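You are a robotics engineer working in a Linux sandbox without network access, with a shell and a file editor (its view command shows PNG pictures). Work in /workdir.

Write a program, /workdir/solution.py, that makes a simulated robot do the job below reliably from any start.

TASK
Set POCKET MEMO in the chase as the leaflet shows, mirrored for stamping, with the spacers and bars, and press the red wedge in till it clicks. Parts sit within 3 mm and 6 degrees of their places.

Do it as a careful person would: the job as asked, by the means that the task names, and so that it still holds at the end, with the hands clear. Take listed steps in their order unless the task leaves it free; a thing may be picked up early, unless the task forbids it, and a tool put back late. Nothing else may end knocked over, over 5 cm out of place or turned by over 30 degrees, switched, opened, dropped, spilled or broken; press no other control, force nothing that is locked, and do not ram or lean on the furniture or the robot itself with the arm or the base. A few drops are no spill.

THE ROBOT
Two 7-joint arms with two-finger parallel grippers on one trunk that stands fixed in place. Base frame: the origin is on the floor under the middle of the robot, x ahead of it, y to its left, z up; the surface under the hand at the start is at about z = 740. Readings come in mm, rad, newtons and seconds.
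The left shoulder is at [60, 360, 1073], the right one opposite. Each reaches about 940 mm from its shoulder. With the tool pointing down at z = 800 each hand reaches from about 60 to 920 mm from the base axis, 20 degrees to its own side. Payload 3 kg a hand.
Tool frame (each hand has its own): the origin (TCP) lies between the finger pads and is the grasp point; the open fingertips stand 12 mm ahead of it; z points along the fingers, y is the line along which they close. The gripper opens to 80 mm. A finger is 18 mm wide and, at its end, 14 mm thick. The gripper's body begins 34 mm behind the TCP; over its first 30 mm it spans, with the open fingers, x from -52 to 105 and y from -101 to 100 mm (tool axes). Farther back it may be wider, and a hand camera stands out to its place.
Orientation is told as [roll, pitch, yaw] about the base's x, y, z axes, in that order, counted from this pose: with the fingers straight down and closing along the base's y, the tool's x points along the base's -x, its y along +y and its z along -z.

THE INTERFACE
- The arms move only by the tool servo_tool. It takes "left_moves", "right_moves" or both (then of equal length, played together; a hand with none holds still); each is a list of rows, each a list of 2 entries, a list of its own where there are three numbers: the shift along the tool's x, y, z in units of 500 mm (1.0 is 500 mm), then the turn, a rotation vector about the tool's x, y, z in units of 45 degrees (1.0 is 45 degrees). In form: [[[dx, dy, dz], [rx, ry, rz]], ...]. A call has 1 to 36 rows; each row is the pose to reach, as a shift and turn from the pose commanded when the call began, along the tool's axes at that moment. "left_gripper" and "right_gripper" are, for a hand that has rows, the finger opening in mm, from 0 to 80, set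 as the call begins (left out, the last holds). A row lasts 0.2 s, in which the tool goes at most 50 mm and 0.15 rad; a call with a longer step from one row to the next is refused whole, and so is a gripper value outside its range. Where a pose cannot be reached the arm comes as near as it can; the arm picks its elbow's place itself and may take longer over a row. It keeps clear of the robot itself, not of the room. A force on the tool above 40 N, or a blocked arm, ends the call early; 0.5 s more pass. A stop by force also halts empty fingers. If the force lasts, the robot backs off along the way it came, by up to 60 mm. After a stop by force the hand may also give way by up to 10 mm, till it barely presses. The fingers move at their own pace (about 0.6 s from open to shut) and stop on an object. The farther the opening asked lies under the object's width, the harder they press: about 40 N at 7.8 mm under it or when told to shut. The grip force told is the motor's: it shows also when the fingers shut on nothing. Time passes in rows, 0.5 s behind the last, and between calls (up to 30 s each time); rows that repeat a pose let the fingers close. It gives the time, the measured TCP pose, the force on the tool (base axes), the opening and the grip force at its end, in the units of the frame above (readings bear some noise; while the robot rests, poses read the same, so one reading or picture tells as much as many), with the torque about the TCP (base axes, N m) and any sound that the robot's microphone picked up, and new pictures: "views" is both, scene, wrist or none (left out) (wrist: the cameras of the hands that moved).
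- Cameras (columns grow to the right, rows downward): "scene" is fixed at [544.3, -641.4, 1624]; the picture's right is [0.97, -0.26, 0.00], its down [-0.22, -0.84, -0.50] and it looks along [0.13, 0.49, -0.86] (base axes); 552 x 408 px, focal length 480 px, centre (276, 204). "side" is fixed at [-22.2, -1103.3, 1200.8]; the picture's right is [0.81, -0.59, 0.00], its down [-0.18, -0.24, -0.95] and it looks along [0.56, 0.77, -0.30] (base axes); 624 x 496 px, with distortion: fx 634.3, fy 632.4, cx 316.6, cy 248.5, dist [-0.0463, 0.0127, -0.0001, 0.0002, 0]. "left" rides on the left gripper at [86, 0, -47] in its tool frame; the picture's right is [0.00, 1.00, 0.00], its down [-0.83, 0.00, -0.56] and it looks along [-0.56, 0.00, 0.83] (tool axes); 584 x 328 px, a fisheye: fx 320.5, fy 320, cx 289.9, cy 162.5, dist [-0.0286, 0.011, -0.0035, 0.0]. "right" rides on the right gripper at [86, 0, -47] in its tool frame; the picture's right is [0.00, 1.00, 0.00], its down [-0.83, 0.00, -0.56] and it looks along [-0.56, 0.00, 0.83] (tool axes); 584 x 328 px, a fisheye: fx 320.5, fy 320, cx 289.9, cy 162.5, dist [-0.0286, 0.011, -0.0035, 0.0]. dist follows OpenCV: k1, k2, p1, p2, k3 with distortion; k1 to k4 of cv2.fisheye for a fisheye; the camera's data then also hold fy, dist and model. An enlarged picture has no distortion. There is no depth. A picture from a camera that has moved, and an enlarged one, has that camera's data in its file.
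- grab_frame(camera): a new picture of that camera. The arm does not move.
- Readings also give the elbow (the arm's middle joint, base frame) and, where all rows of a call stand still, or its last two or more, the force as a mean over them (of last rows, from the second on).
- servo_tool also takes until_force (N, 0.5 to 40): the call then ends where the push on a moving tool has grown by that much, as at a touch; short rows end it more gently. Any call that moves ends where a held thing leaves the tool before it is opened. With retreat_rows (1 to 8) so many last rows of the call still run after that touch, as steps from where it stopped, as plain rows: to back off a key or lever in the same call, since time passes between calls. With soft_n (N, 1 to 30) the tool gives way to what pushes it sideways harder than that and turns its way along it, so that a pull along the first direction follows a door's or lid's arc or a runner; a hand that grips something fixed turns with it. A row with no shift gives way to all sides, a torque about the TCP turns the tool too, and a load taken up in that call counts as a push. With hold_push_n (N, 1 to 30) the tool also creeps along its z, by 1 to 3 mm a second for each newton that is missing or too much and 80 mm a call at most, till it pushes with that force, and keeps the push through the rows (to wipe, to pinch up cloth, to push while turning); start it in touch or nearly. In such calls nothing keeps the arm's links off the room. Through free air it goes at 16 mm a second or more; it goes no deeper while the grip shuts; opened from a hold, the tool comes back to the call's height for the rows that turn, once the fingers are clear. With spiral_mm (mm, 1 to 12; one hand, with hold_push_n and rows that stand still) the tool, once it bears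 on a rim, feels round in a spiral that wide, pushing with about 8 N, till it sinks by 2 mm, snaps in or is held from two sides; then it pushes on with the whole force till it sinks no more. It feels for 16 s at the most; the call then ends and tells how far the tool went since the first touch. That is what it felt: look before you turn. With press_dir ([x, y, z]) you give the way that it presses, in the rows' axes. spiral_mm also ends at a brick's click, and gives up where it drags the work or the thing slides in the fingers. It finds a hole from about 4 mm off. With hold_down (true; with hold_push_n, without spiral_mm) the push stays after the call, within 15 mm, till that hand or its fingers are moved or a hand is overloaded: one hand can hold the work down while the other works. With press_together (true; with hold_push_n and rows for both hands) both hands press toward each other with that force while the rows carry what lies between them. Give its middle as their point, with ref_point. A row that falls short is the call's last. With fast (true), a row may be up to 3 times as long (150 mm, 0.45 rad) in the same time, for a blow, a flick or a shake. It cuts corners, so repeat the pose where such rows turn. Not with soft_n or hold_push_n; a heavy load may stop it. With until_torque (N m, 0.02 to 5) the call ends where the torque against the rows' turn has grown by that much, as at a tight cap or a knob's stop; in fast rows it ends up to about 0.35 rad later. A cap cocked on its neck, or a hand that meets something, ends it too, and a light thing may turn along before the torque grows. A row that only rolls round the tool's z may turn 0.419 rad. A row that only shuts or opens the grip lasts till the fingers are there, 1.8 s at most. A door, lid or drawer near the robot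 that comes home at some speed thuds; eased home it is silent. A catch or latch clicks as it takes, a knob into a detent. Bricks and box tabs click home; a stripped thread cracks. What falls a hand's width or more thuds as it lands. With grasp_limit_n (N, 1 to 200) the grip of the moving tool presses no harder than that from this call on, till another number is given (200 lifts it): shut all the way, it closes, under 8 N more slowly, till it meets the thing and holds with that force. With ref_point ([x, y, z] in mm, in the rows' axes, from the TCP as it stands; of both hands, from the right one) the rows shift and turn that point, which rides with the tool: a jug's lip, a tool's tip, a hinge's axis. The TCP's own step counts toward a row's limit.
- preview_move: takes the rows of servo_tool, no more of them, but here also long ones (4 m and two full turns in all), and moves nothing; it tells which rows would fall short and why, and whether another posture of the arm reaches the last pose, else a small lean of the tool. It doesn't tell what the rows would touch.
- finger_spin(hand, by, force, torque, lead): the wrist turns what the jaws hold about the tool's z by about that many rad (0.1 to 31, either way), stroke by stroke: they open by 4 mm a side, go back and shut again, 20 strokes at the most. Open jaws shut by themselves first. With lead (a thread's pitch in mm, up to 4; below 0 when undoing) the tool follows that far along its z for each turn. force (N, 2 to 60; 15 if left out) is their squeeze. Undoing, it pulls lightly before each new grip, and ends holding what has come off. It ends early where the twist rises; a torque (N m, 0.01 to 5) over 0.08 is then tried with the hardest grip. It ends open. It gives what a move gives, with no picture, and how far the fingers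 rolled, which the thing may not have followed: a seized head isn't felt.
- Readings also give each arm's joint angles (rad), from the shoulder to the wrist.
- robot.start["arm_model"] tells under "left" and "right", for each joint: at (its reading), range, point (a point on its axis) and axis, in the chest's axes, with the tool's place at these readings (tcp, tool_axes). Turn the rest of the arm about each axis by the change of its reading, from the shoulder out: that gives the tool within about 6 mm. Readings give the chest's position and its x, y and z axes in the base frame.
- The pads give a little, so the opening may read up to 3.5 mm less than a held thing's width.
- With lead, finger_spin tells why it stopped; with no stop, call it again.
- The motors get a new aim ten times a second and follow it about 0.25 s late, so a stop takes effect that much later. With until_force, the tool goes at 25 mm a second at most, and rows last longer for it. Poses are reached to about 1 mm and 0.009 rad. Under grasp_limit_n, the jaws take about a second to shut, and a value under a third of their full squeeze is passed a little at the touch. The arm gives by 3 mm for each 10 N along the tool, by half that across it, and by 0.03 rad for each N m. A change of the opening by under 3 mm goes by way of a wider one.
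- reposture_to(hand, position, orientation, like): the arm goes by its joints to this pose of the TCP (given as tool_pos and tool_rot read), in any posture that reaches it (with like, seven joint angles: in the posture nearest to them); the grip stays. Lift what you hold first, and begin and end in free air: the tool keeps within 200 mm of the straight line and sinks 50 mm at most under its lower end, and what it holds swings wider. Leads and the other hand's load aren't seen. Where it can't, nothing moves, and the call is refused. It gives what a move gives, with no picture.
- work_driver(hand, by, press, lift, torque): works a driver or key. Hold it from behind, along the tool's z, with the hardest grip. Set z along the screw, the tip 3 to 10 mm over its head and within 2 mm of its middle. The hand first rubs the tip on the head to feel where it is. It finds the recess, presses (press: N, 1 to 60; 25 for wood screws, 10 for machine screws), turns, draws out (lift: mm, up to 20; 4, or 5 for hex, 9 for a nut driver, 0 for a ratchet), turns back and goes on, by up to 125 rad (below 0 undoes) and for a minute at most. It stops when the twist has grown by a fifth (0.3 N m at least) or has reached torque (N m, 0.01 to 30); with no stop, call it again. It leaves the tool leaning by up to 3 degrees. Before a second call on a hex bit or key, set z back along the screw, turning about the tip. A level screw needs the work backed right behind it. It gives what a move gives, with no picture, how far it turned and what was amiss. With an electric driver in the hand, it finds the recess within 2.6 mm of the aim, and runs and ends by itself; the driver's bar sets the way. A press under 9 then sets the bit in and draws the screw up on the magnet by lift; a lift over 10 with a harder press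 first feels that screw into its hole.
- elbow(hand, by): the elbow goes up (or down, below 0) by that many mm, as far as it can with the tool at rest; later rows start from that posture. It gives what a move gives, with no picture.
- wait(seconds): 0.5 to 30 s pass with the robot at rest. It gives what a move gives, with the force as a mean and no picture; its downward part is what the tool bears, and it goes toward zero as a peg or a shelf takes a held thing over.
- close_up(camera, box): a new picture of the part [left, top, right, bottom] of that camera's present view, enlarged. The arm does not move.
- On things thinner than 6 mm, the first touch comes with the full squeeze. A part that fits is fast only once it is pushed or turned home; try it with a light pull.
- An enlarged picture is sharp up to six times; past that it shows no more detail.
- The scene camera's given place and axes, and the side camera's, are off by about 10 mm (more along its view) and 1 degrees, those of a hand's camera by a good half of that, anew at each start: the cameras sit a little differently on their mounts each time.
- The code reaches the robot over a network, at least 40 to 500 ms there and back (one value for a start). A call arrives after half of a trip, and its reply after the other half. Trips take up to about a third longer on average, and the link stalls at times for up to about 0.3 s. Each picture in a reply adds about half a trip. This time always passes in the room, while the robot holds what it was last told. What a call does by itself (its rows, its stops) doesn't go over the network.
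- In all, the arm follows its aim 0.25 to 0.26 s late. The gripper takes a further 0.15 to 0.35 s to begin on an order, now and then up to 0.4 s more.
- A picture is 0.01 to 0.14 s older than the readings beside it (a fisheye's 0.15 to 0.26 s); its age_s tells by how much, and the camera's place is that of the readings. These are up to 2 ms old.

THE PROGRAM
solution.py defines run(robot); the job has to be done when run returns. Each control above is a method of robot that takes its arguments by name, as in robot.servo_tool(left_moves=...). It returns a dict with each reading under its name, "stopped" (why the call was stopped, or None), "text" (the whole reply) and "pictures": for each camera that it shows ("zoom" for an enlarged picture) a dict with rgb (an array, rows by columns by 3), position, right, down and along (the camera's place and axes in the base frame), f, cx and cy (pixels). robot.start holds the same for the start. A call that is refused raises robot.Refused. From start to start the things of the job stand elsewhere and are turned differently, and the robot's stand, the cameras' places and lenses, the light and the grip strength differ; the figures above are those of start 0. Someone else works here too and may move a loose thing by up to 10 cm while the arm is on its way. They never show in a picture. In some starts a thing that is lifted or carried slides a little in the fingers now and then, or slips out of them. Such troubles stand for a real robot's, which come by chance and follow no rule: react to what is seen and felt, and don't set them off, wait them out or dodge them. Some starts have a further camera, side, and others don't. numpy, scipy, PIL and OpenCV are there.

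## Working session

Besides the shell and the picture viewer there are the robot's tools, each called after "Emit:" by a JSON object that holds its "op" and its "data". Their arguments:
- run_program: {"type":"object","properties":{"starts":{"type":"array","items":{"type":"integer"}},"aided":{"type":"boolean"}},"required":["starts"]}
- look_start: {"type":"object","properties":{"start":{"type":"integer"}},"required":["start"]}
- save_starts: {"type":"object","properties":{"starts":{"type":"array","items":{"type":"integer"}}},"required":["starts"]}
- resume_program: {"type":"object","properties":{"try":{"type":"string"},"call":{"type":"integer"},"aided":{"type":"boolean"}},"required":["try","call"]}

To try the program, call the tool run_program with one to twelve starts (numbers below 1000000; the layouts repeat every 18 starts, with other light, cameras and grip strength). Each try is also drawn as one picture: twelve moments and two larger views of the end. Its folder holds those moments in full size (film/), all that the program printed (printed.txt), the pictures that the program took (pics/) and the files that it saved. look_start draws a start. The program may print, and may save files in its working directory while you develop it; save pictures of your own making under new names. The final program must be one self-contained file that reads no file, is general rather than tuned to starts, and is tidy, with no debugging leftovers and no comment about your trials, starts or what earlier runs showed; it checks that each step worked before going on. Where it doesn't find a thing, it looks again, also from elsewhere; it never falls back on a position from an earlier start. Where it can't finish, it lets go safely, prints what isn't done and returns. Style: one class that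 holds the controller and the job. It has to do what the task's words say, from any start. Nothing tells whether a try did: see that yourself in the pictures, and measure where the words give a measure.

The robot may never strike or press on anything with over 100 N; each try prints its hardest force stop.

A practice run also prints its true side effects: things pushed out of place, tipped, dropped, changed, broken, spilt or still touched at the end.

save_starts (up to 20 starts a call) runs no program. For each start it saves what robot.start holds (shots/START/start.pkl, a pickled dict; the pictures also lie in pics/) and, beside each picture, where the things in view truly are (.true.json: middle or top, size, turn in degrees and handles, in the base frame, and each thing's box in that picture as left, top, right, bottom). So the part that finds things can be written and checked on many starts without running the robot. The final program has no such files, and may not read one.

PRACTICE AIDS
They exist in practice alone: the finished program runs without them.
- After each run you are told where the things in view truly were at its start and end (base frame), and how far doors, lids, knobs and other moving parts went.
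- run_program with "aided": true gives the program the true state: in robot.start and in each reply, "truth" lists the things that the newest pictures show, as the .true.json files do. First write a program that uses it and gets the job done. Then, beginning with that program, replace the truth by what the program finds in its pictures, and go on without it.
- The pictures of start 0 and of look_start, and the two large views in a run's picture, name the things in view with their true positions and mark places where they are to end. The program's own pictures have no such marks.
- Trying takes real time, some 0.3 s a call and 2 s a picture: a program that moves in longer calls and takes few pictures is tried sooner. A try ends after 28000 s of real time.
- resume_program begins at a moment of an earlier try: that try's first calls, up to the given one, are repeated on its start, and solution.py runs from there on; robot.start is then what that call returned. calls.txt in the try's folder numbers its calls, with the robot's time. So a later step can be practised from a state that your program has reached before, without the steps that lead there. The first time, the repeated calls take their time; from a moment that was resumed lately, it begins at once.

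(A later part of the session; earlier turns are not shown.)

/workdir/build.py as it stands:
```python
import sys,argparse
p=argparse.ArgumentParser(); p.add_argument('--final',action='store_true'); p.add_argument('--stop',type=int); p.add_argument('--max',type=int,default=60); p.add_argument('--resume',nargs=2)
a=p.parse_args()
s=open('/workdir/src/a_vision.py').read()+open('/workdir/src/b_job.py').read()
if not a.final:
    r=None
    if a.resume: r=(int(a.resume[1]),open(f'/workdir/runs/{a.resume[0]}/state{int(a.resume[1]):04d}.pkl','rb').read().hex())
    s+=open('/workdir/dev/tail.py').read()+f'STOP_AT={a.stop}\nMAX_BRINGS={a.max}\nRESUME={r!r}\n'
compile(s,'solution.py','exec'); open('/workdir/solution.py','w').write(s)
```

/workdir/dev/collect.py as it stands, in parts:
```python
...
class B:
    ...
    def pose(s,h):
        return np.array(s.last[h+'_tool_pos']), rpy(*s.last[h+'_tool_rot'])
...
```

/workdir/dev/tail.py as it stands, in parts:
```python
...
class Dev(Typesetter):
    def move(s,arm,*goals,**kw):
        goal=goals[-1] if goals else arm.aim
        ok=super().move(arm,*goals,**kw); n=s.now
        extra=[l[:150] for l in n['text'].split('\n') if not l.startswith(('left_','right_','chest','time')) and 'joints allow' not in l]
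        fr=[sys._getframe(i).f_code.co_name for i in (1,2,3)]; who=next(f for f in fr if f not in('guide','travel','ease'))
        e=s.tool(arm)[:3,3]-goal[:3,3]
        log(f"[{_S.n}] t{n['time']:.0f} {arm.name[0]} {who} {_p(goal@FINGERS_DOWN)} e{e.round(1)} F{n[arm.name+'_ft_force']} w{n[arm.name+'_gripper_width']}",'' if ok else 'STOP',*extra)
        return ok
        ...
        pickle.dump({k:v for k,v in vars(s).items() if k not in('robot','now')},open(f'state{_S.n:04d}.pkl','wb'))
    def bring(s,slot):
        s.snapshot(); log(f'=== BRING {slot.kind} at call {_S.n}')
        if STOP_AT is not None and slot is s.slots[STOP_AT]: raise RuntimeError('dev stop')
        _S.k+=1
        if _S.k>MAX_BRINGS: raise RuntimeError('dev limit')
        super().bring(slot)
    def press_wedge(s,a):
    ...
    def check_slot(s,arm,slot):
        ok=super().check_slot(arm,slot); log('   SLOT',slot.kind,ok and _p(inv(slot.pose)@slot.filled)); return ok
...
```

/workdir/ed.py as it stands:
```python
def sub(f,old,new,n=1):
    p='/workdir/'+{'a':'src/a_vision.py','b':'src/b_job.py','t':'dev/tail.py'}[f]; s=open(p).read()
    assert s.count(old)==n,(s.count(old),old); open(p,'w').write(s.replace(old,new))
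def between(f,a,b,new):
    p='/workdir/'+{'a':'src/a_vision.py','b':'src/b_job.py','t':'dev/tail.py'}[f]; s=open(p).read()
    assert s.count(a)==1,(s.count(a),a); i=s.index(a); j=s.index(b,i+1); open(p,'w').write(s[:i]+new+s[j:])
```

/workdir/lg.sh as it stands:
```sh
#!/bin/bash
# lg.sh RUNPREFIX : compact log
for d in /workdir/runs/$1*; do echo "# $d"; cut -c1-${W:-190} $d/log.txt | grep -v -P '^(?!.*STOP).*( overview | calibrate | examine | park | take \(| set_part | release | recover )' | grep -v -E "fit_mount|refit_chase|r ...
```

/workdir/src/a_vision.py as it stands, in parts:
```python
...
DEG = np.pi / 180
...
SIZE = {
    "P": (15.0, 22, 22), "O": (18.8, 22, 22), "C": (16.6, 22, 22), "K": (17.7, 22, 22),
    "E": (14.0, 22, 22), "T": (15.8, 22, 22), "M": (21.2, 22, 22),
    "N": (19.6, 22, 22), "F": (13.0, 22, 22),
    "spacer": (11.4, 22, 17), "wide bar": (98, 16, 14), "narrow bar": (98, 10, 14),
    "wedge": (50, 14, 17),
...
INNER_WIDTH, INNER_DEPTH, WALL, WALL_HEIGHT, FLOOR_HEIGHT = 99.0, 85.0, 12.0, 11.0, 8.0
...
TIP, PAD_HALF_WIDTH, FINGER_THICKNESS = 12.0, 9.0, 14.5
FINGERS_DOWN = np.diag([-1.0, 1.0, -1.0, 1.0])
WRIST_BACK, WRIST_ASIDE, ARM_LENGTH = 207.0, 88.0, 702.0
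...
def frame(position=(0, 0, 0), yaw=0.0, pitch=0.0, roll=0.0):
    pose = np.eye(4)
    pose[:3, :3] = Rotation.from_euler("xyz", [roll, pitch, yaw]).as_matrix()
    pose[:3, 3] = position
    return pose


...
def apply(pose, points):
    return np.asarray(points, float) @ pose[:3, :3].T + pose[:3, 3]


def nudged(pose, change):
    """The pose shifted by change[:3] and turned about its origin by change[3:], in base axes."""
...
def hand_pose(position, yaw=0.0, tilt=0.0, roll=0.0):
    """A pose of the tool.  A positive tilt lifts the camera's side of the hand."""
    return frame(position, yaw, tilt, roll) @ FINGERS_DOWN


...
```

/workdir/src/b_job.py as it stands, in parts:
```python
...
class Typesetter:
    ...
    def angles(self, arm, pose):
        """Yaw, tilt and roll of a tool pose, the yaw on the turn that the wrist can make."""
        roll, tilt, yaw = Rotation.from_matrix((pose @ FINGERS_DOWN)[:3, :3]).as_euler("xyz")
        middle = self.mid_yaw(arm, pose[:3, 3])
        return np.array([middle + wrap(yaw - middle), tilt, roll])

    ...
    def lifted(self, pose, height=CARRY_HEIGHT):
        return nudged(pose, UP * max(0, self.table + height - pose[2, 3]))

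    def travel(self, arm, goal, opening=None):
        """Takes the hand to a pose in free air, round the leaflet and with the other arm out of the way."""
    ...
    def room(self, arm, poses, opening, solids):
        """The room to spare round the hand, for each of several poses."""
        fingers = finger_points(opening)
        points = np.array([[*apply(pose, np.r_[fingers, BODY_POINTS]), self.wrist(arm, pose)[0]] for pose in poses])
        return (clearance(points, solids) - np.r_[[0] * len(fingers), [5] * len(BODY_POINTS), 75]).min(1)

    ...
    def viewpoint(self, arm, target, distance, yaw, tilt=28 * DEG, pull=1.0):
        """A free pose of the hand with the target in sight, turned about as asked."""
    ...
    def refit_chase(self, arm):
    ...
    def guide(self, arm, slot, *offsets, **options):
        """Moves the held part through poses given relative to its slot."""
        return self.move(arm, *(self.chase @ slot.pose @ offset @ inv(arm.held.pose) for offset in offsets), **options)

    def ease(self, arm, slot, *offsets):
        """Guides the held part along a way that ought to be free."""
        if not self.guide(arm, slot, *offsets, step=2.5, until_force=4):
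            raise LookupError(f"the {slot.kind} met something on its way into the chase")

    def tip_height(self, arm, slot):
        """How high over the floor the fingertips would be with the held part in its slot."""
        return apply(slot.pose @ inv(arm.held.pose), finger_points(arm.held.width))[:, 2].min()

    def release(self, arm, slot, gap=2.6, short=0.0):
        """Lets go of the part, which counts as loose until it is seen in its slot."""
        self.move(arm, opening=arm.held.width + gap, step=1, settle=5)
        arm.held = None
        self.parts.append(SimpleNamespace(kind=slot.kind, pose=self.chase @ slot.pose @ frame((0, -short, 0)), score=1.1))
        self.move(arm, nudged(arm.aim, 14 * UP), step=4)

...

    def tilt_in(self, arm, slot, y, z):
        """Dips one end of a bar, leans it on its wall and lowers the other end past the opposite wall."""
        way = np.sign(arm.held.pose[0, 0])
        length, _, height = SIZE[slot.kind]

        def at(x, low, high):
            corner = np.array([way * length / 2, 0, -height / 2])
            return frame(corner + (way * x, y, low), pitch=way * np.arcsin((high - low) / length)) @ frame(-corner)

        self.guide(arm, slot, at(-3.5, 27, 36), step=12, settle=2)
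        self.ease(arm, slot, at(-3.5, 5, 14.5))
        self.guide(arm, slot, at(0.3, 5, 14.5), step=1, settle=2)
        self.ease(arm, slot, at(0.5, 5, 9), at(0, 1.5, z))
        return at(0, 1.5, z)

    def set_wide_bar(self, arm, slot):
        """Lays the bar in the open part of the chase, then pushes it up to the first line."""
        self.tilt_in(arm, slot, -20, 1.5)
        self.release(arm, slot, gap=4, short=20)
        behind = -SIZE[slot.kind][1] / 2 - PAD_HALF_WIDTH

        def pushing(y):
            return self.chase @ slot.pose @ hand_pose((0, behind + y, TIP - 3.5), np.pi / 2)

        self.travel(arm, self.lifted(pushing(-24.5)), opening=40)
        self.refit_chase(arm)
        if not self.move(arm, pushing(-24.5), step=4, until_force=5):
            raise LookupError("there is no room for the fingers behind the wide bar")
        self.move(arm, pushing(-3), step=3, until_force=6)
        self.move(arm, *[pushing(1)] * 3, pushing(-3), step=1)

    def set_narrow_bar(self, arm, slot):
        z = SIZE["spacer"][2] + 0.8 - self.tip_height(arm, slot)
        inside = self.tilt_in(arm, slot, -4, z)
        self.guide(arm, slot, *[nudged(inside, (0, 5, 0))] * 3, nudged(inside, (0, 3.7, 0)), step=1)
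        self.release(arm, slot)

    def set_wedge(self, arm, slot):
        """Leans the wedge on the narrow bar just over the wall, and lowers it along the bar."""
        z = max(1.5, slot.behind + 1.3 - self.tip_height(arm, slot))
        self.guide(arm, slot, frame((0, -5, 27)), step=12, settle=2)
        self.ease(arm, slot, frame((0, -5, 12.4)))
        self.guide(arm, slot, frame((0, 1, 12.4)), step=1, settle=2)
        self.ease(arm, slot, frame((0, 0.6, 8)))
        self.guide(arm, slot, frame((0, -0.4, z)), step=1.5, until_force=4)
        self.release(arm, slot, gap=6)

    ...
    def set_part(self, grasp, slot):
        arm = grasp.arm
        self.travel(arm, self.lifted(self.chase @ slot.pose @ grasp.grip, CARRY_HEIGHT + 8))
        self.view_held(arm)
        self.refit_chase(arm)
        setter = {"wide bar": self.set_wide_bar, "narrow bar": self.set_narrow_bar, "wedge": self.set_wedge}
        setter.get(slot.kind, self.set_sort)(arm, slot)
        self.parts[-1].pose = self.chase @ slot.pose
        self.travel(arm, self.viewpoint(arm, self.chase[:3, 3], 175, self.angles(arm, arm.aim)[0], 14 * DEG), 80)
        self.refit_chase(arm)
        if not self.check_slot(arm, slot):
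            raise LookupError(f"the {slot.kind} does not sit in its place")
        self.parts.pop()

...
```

```bash
cd /workdir && python3 - <<'E'
from ed import *
sub('a',"FINGERS_DOWN =","SWING = 9.0  # how far each finger may swing out as it lets go, whatever opening is asked\nFINGERS_DOWN =")
between('b',"    def release(self, arm, slot, gap","    def tilt_in",'''    def release(self, arm, slot, short=0.0):
        """Lets go of the part, which counts as loose until it is seen in its slot."""
        self.move(arm, opening=arm.held.width + 6, step=1, settle=5)
        arm.held = None
        part = SimpleNamespace(kind=slot.kind, pose=self.chase @ slot.pose @ frame((0, -short, 0)), score=1.1)
        self.parts.append(part)
        self.move(arm, self.lifted(arm.aim, FLOOR_HEIGHT + 28 + TIP), step=4)
        return part

    def set_sort(self, arm, slot):
        """Slides a type or spacer up to its neighbour; the last of a line follows the left wall into its gap.

        Behind the wide bar the fingers have no room to open, so the part is left short of it.
        """
        short = SWING if slot.behind > WALL_HEIGHT else 0
        z = max(1.3, slot.behind + 1.5 - self.tip_height(arm, slot))
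        x, y = (0.5, -23.7) if slot.last else (-3.5, -max(3.5, short))
        self.guide(arm, slot, frame((x, y, 27)), step=12, settle=2)
        self.ease(arm, slot, frame((x, y, z)))
        if slot.last:
            self.guide(arm, slot, frame((-1.8, y, z)), step=1, settle=1)
            self.ease(arm, slot, frame((-1.8, -18, z)), frame((-0.6, -12, z)), frame((-0.6, -short - 2, z)))
        x = -0.6 if slot.last else 1.3
        self.guide(arm, slot, *[frame((x, 1 - short, z))] * 4, frame((min(x, 0.3), -short, z)), step=1)
        return self.release(arm, slot, short)

    def push_home(self, arm, slot, part):
        """Pushes a part toward the tab: the wide bar with both fingers, the others with the back of one."""
        short = -apply(inv(self.chase @ slot.pose), part.pose[:3, 3])[1]
        _, depth, height = SIZE[slot.kind]
        if slot.kind == "wide bar":
            yaw, opening, front, tips = np.pi / 2, 40, PAD_HALF_WIDTH, 3.5
        else:
            yaw, opening, front, tips = (arm.side - 1) * np.pi / 2, 0, FINGER_THICKNESS, WALL_HEIGHT + 1.5

        def at(y, z=tips):
            return self.chase @ slot.pose @ hand_pose((0, y - depth / 2 - front, z + TIP - height / 2), yaw)

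        self.move(arm, at(-short - 3, 28), step=12, opening=opening, settle=4)
        if not self.move(arm, at(-short - 3), step=3, until_force=5):
            raise LookupError(f"there is no room for the fingers behind the {slot.kind}")
        if self.move(arm, at(-1.5), step=2.5, until_force=5):
            self.move(arm, *[at(1.2)] * 3, at(-3), step=1)
        part.pose = self.chase @ slot.pose

''')
between('b',"    def set_wide_bar","    def set_narrow_bar",'''    def set_wide_bar(self, arm, slot):
        """Lays the bar across the middle of the open part of the chase, where the fingers have room."""
        self.tilt_in(arm, slot, -22, 1.5)
        return self.release(arm, slot, 22)

''')
sub('b',"""nudged(inside, (0, 3.7, 0)), step=1)
        self.release(arm, slot)""","""nudged(inside, (0, 3.7, 0)), step=1)
        return self.release(arm, slot)""")
sub('b',"self.release(arm, slot, gap=6)","return self.release(arm, slot)")
between('b',"        setter.get(slot.kind, self.set_sort)(arm, slot)","    def bring",'''        self.finish_part(arm, slot, setter.get(slot.kind, self.set_sort)(arm, slot))

    def finish_part(self, arm, slot, part):
        if norm((part.pose - self.chase @ slot.pose)[:2, 3]) > 1.5:
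            self.push_home(arm, slot, part)
        self.travel(arm, self.viewpoint(arm, self.chase[:3, 3], 175, self.angles(arm, arm.aim)[0], 14 * DEG))
        self.move(arm, opening=80, step=1)
        self.refit_chase(arm)
        if not self.check_slot(arm, slot):
            raise LookupError(f"the {slot.kind} does not sit in its place")
        self.parts = [other for other in self.parts if other is not part]

''')
sub('t',"        super().bring(slot)","        if _S.k==1 and RESUME: s.robot.start\n        super().bring(slot)")
E
sed -i '/_S.k==1 and RESUME/d' dev/tail.py; python3 build.py --max 14 --resume 014_start20 237
```

```text
(no output)
```

Emit:
{"op": "resume_program", "data": {"try": "014_start20", "call": 237, "aided": true}}

```text
start 20: the program ran to its end; ended at 1010 s after 309 calls; force stops 0; side effects: none; picture: runs/019_start20/film.png
truly, at the start (base frame, mm): letter p type middle [578.0, -374.0, 752.0], turned 1.0 degrees; letter o type middle [401.0, -190.0, 752.0], turned -48.0 degrees; letter c type middle [539.0, 314.0, 752.0], turned -42.0 degrees; letter k type middle [521.0, 28.0, 752.0], turned 9.0 degrees; letter e type middle [589.0, 336.0, 752.0], turned 54.0 degrees; letter t type middle [459.0, -244.0, 752.0], turned 85.0 degrees; blank spacer middle [771.0, -147.0, 748.0], turned -144.0 degrees; letter m type middle [634.0, 260.0, 756.0], turned -140.0 degrees; letter e type middle [623.0, 103.0, 752.0], turned 89.0 degrees; letter m type middle [590.0, 198.0, 756.0], turned -171.0 degrees; letter o type middle [626.0, -364.0, 752.0], turned -171.0 degrees; blank spacer middle [713.0, 77.0, 748.0], turned 10.0 degrees; wide bar middle [548.0, 393.0, 747.0], turned -25.0 degrees; narrow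 bar middle [842.0, -208.0, 747.0], turned -131.0 degrees; locking wedge middle [711.0, -401.0, 748.0], turned 79.0 degrees; type galley middle [650.0, 215.0, 744.0], turned -90.0 degrees
truly, at the end (base frame, mm): letter p type middle [652.0, -21.0, 760.0], turned -90.0 degrees; letter o type middle [614.0, 49.0, 760.0], turned -90.0 degrees; letter c type middle [652.0, 13.0, 760.0], turned -90.0 degrees; letter k type middle [652.0, 30.0, 760.0], turned -90.0 degrees; letter e type middle [652.0, 46.0, 760.0], turned -90.0 degrees; letter t type middle [652.0, 61.0, 760.0], turned -90.0 degrees; blank spacer middle [608.0, -23.0, 756.0], turned -90.0 degrees; letter m type middle [606.0, -7.0, 760.0], turned -90.0 degrees; letter e type middle [605.0, 11.0, 760.0], turned -90.0 degrees; letter m type middle [614.0, 28.0, 760.0], turned -90.0 degrees; letter o type middle [652.0, -5.0, 760.0], turned 90.0 degrees; blank spacer middle [614.0, 64.0, 756.0], turned -90.0 degrees; wide bar middle [633.0, 21.0, 755.0], turned -90.0 degrees; narrow bar middle [469.0, 1.0, 747.0], turned -130.0 degrees; locking wedge middle [711.0, -401.0, 748.0], turned 79.0 degrees
Trying again: the M met something on its way into the chase.
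Trying again: the O has moved.
Trying again: the O met something on its way into the chase.
Trying again: the narrow bar met something on its way into the chase.
Trying again: the narrow bar cannot be gripped where it lies.
Trying again: the narrow bar cannot be gripped where it lies.
Not done, as dev limit. Not set: narrow bar, wedge. The wedge is not locked.
```

```bash
cd /workdir; X='set_sort|FIX' ./lg.sh 019 | head -90
```

```text
# /workdir/runs/019_start20
=== BRING spacer at call 237
   fit[245] take spacer (770.9 -146.8 748.7 y-143.9 p0.1 r-0.1) d[-0.3 -0.3 -0. ] share 0.94/32 true [771.0, -147.0] z[740.0, 757.0] y-144.0 t0
   fit[250] view_held spacer (614.5 -20.7 801.3 y-89.8 p-1.1 r0.3) d[ 0.   1.7 -0.9] share 0.95/22 true [615.0, -22.0] z[793.0, 811.0] y-90.0 t1
[257] t474 r push_home (576.6 -23.3 787.7 y90.0 p0.0 r0.0) e[-0.2  0.1  0.1] F[-0.1, -0.7, 0.5] w0.2 
[258] t475 r push_home (576.6 -23.3 772.2 y90.0 p0.0 r0.0) e[ 0.7 -0.1 -0.5] F[-1.0, 0.5, 0.9] w0.2 
[259] t477 r push_home (587.1 -23.3 772.2 y90.0 p0.0 r0.0) e[-4.5 -0.4 -0.6] F[-0.3, 0.3, 0.4] w0.2 STOP touch@4
[260] t479 r finish_part (620.7 50.2 851.1 y89.7 p14.0 r0.0) e[-1.2  0.1 -0.3] F[-0.4, 0.4, -0.5] w0.2 
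[260] t479 r finish_part (620.4 50.2 851.0 y89.7 p14.0 r-0.0) e[-0.9  0.1 -0.2] F[-0.4, 0.4, -0.5] w0.2 
   fit[262] check_slot spacer (613.1 -23.2 756.2 y-89.9 p-0.0 r-0.0) d[-1.1  0.5  0. ] share 0.78/18 true [608.0, -23.0] z[748.0, 765.0] y-90.0 t0
   SLOT spacer (-0.5 -1.1 0.0 y-0.1 p-0.0 r-0.0)
=== BRING M at call 262
!! Trying again: the M met something on its way into the chase.
[280] t514 l put_down (631.2 258.1 810.2 y-140.5 p-1.0 r0.3) e[-3.6  0.2  0.6] F[0.4, 0.5, -0.9] w21.5 
[281] t516 l put_down (631.2 258.1 778.5 y-140.5 p-1.0 r0.3) e[-1.3 -0.5  0.4] F[0.0, -0.7, -1.8] w21.5 
[282] t518 l put_down (631.2 258.1 767.0 y-140.5 p-1.0 r0.3) e[0.6 0.1 3.3] F[0.4, 0.0, 0.4] w21.5 STOP touch@10
[283] t520 l put_down (631.8 258.2 770.3 y-140.6 p-1.0 r0.2) e[1.  0.7 0.1] F[0.1, 0.0, -0.3] w30.4 
[284] t522 l put_down (631.8 258.2 810.2 y-140.6 p-1.0 r0.2) e[1.1 0.5 1. ] F[0.1, 0.0, 0.3] w30.4 
=== BRING M at call 284
[303] t552 l push_home (576.8 -7.6 787.7 y-89.8 p0.0 r0.0) e[-2.   0.1  0.9] F[0.6, -0.5, -0.3] w0.1 
[304] t554 l push_home (576.8 -7.6 772.2 y-89.8 p0.0 r0.0) e[ 0.3 -0.6 -0.1] F[-0.3, -0.8, 0.1] w0.1 
[305] t555 l push_home (587.3 -7.6 772.2 y-89.8 p0.0 r0.0) e[-6.7  0.1 -0.9] F[0.6, -0.1, -0.6] w0.1 STOP touch@4
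[306] t557 l finish_part (620.8 -9.6 851.1 y-89.8 p14.0 r0.0) e[-3.2 -0.3  0.3] F[0.4, -1.0, 0.3] w0.1 
[306] t557 l finish_part (619.8 -9.7 851.2 y-89.8 p14.0 r0.0) e[-2.2 -0.2  0.2] F[0.4, -1.0, 0.3] w0.1 
   SLOT M (-0.1 -1.4 -0.0 y0.8 p0.0 r-0.0)
=== BRING E at call 308
[319] t577 l put_down (512.5 -0.5 810.2 y-121.3 p0.4 r0.1) e[-1.4  1.8  0.3] F[0.0, 0.4, -1.3] w21.4 
[320] t578 l put_down (512.5 -0.5 771.7 y-121.3 p0.4 r0.1) e[1.8 0.5 1.1] F[-0.8, -0.3, -0.3] w21.4 
[321] t581 l put_down (512.5 -0.5 760.2 y-121.3 p0.4 r0.1) e[1.8 0.5 2. ] F[0.0, -0.6, -0.6] w21.4 
[322] t582 l put_down (512.5 -0.5 760.2 y-121.3 p0.4 r0.1) e[1.7 0.5 2.1] F[-0.2, 0.4, -1.5] w36.6 
[323] t584 l put_down (512.5 -0.5 810.2 y-121.3 p0.4 r0.1) e[ 2.  -0.3  0.5] F[-0.7, 0.5, -0.7] w36.6 
=== BRING E at call 324
[343] t622 l push_home (576.9 9.8 787.7 y-89.9 p0.0 r0.0) e[ 0.6 -0.2  0.8] F[0.1, 0.0, -0.3] w0.1 
[344] t624 l push_home (576.9 9.8 772.2 y-89.9 p0.0 r0.0) e[-1.1 -0.  -0.9] F[-1.6, -0.5, 1.5] w0.1 
[345] t625 l push_home (587.4 9.9 772.2 y-89.9 p0.0 r0.0) e[-9.8  0.2 -0.8] F[0.3, 0.6, 0.1] w0.1 STOP touch@2
[346] t627 l finish_part (621.0 -9.8 851.1 y-89.8 p14.0 r0.0) e[ 0.8 -0.5 -2.8] F[-0.2, -0.5, -0.7] w0.1 
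[346] t627 l finish_part (621.2 -10.0 850.3 y-89.8 p14.0 r0.0) e[ 0.6 -0.3 -2. ] F[-0.2, -0.5, -0.7] w0.1 
   SLOT E (-0.2 -1.5 -0.0 y0.1 p-0.1 r-0.0)
=== BRING M at call 348
[367] t659 l push_home (577.1 27.3 787.7 y-89.9 p0.0 r0.0) e[-0.2  1.1 -0.2] F[0.4, -0.2, -0.2] w0.0 
[368] t661 l push_home (577.1 27.3 772.2 y-89.9 p0.0 r0.0) e[-0.   0.1 -0.5] F[0.0, 0.3, 1.0] w0.0 
[369] t662 l push_home (587.6 27.3 772.2 y-89.9 p0.0 r0.0) e[-0.9 -0.6 -0.2] F[0.3, -0.3, 0.7] w0.0 
[370] t665 l push_home (586.1 27.3 772.2 y-89.9 p0.0 r0.0) e[-1.2 -1.4 -0.6] F[-0.5, -0.2, -0.8] w0.0 
[371] t667 l finish_part (621.2 -10.0 851.1 y-89.9 p14.0 r-0.0) e[-1.2 -1.  -0.4] F[0.4, -0.3, 0.5] w0.0 
[371] t667 l finish_part (620.8 -10.3 851.0 y-89.9 p14.0 r-0.0) e[-0.8 -0.7 -0.3] F[0.4, -0.3, 0.5] w0.0 
   SLOT M (-0.0 -0.1 -0.0 y-0.4 p-0.1 r0.0)
=== BRING O at call 373
!! Trying again: the O has moved.
=== BRING O at call 383
STOCK N:0.90@704,215 F:0.87@594,-120 O:0.84@312,-221 wedge:0.81@710,-401 spacer:0.68@712,77 narrow bar:0.65@839,-210 spacer:0.53@1077,476
!! Trying again: the O met something on its way into the chase.
[436] t802 l put_down (311.4 -218.4 810.2 y-47.5 p-0.6 r-0.2) e[-1.8  1.8  1.7] F[0.4, 0.2, -0.4] w21.4 
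[437] t803 l put_down (311.4 -218.4 775.2 y-47.5 p-0.6 r-0.2) e[-1.1  0.   0.1] F[-0.2, 0.4, -1.0] w21.4 
[438] t806 l put_down (311.4 -218.4 763.7 y-47.5 p-0.6 r-0.2) e[-0.8  1.5  1.9] F[-0.2, -0.5, 0.2] w21.4 STOP touch@10
[439] t808 l put_down (310.6 -216.9 765.6 y-47.9 p-1.1 r-0.4) e[0.1 0.  0. ] F[0.3, 0.5, 0.5] w30.4 
[440] t810 l put_down (310.6 -216.9 810.2 y-47.9 p-1.1 r-0.4) e[ 0.6 -0.5 -0.4] F[0.2, 0.4, -0.6] w30.4 
=== BRING O at call 440
[461] t851 l push_home (577.0 47.8 787.7 y-90.1 p0.0 r0.0) e[0.9 0.9 0.3] F[0.6, 0.2, 0.0] w0.0 
[462] t853 l push_home (577.0 47.8 772.2 y-90.1 p0.0 r0.0) e[-0.7  1.4  0.6] F[-1.2, -0.9, 0.2] w0.0 
[463] t855 l push_home (587.5 47.8 772.2 y-90.1 p0.0 r0.0) e[-0.4  0.3  0.8] F[-0.2, -0.1, 1.0] w0.0 
[464] t857 l push_home (586.0 47.8 772.2 y-90.1 p0.0 r0.0) e[0.6 0.7 0.7] F[-0.1, 0.8, -0.1] w0.0 
[465] t859 l finish_part (620.9 -9.6 851.1 y-90.1 p14.0 r-0.0) e[0.9 3.7 0.4] F[-1.5, 0.1, 0.5] w0.0 
[465] t859 l finish_part (621.2 -8.5 851.2 y-90.1 p14.0 r-0.0) e[0.6 2.6 0.3] F[-1.5, 0.1, 0.5] w0.0 
   SLOT O (-1.1 -0.0 -0.0 y-0.1 p-0.0 r0.0)
=== BRING spacer at call 467
   fit[474] take spacer (713.2 77.1 747.1 y9.8 p-0.1 r-0.0) d[ 0.1  0.4 -0. ] share 0.97/32 true [713.0, 77.0] z[740.0, 757.0] y10.0 t0
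   fit[479] view_held spacer (613.0 59.6 803.6 y-89.6 p0.8 r0.1) d[ 0.4 -1.3  0.1] share 0.93/27 true [613.0, 61.0] z[797.0, 814.0] y-89.0 t1
[488] t898 l push_home (577.0 63.9 787.7 y-90.5 p0.0 r0.0) e[ 0.9  1.  -0.4] F[0.0, 0.6, -0.1] w0.2 
[489] t900 l push_home (577.0 63.9 772.2 y-90.5 p0.0 r0.0) e[-0.5 -1.1 -0.6] F[0.2, 0.3, 0.7] w0.2 
[490] t901 l push_home (587.5 63.8 772.2 y-90.5 p0.0 r0.0) e[-0.5 -1.  -0.4] F[0.1, 0.2, 1.2] w0.2 
[491] t904 l push_home (586.0 63.8 772.2 y-90.5 p0.0 r0.0) e[-0.2 -0.2 -0.8] F[-0.9, -0.6, 0.1] w0.2 
[492] t906 l finish_part (620.3 -9.0 851.1 y-90.5 p14.0 r0.0) e[-0.3 -2.  -0.8] F[0.2, 0.1, 0.4] w0.2 
[492] t906 l finish_part (620.2 -9.6 850.9 y-90.5 p14.0 r0.0) e[-0.2 -1.4 -0.6] F[0.2, 0.1, 0.4] w0.2 
   fit[494] check_slot spacer (614.3 64.6 756.1 y-90.0 p0.0 r0.0) d[-0.1  0.7 -0. ] share 1.00/12 true [614.0, 64.0] z[748.0, 765.0] y-90.0 t0
   SLOT spacer (-0.7 -0.1 -0.0 y0.1 p0.0 r0.0)
=== BRING narrow bar at call 494
   fit[502] take narrow bar (842.3 -207.5 748.2 y48.7 p-0.0 r-0.0) d[-0.2 -0.5 -0. ] share 0.94/35 true [842.0, -208.0] z[740.0, 754.0] y-131.0 t0
[506] t935 r put_down (470.4 0.9 810.2 y49.2 p-7.3 r-0.4) e[ 1.2 -3.3 -1.4] F[0.7, -0.5, -0.3] w9.0 
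[507] t937 r put_down (470.4 0.9 767.6 y49.2 p-7.3 r-0.4) e[-2.5 -0.3 -1.3] F[0.3, -0.3, -0.2] w9.0 
[508] t939 r put_down (470.4 0.9 756.1 y49.2 p-7.3 r-0.4) e[-2.  -1.6  2.6] F[-0.6, 0.8, 0.4] w9.0 STOP touch@9
[509] t941 r put_down (468.4 -0.7 758.7 y50.0 p-7.4 r-0.6) e[0. 0. 0.] F[-0.1, 0.0, -0.4] w24.2 
[510] t942 r put_down (468.4 -0.7 810.2 y50.0 p-7.4 r-0.6) e[-0.5 -0.7 -1.1] F[-0.4, -0.9, 0.7] w24.2 
=== BRING narrow bar at call 511
   fit[518] take narrow bar (468.7 -0.2 747.2 y50.0 p-0.0 r-0.2) d[ 0.8  1.3 -0. ] share 0.95/21 true [468.0, -1.0] z[740.0, 754.0] y-130.0 t0
   fit[523] view_held narrow bar (600.3 22.4 804.4 y-90.0 p-0.2 r0.1) d[ 0.1  1.9 -0.7] share 0.95/21 true [600.0, 22.0] z[798.0, 812.0] y90.0 t1
[525] t970 r tilt_in (594.0 68.1 803.9 y89.8 p-5.5 r-0.0) e[-0.  -0.5 -0.5] F[0.1, -0.2, 0.9] w9.0 
[526] t972 r tilt_in (594.0 68.0 782.4 y89.8 p-5.8 r-0.0) e[-0.2 -0.1  4.7] F[-1.0, 0.2, -0.6] w9.0 STOP touch@9
!! Trying again: the narrow bar met something on its way into the chase.
[528] t978 r put_down (438.8 -35.8 810.2 y-130.1 p-0.2 r0.1) e[1.4 0.2 0.9] F[-0.3, -0.8, 0.0] w9.0 
[529] t980 r put_down (438.8 -35.8 770.7 y-130.1 p-0.2 r0.1) e[-0.5  0.4 -1.1] F[0.2, -0.4, -0.1] w9.0 
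```

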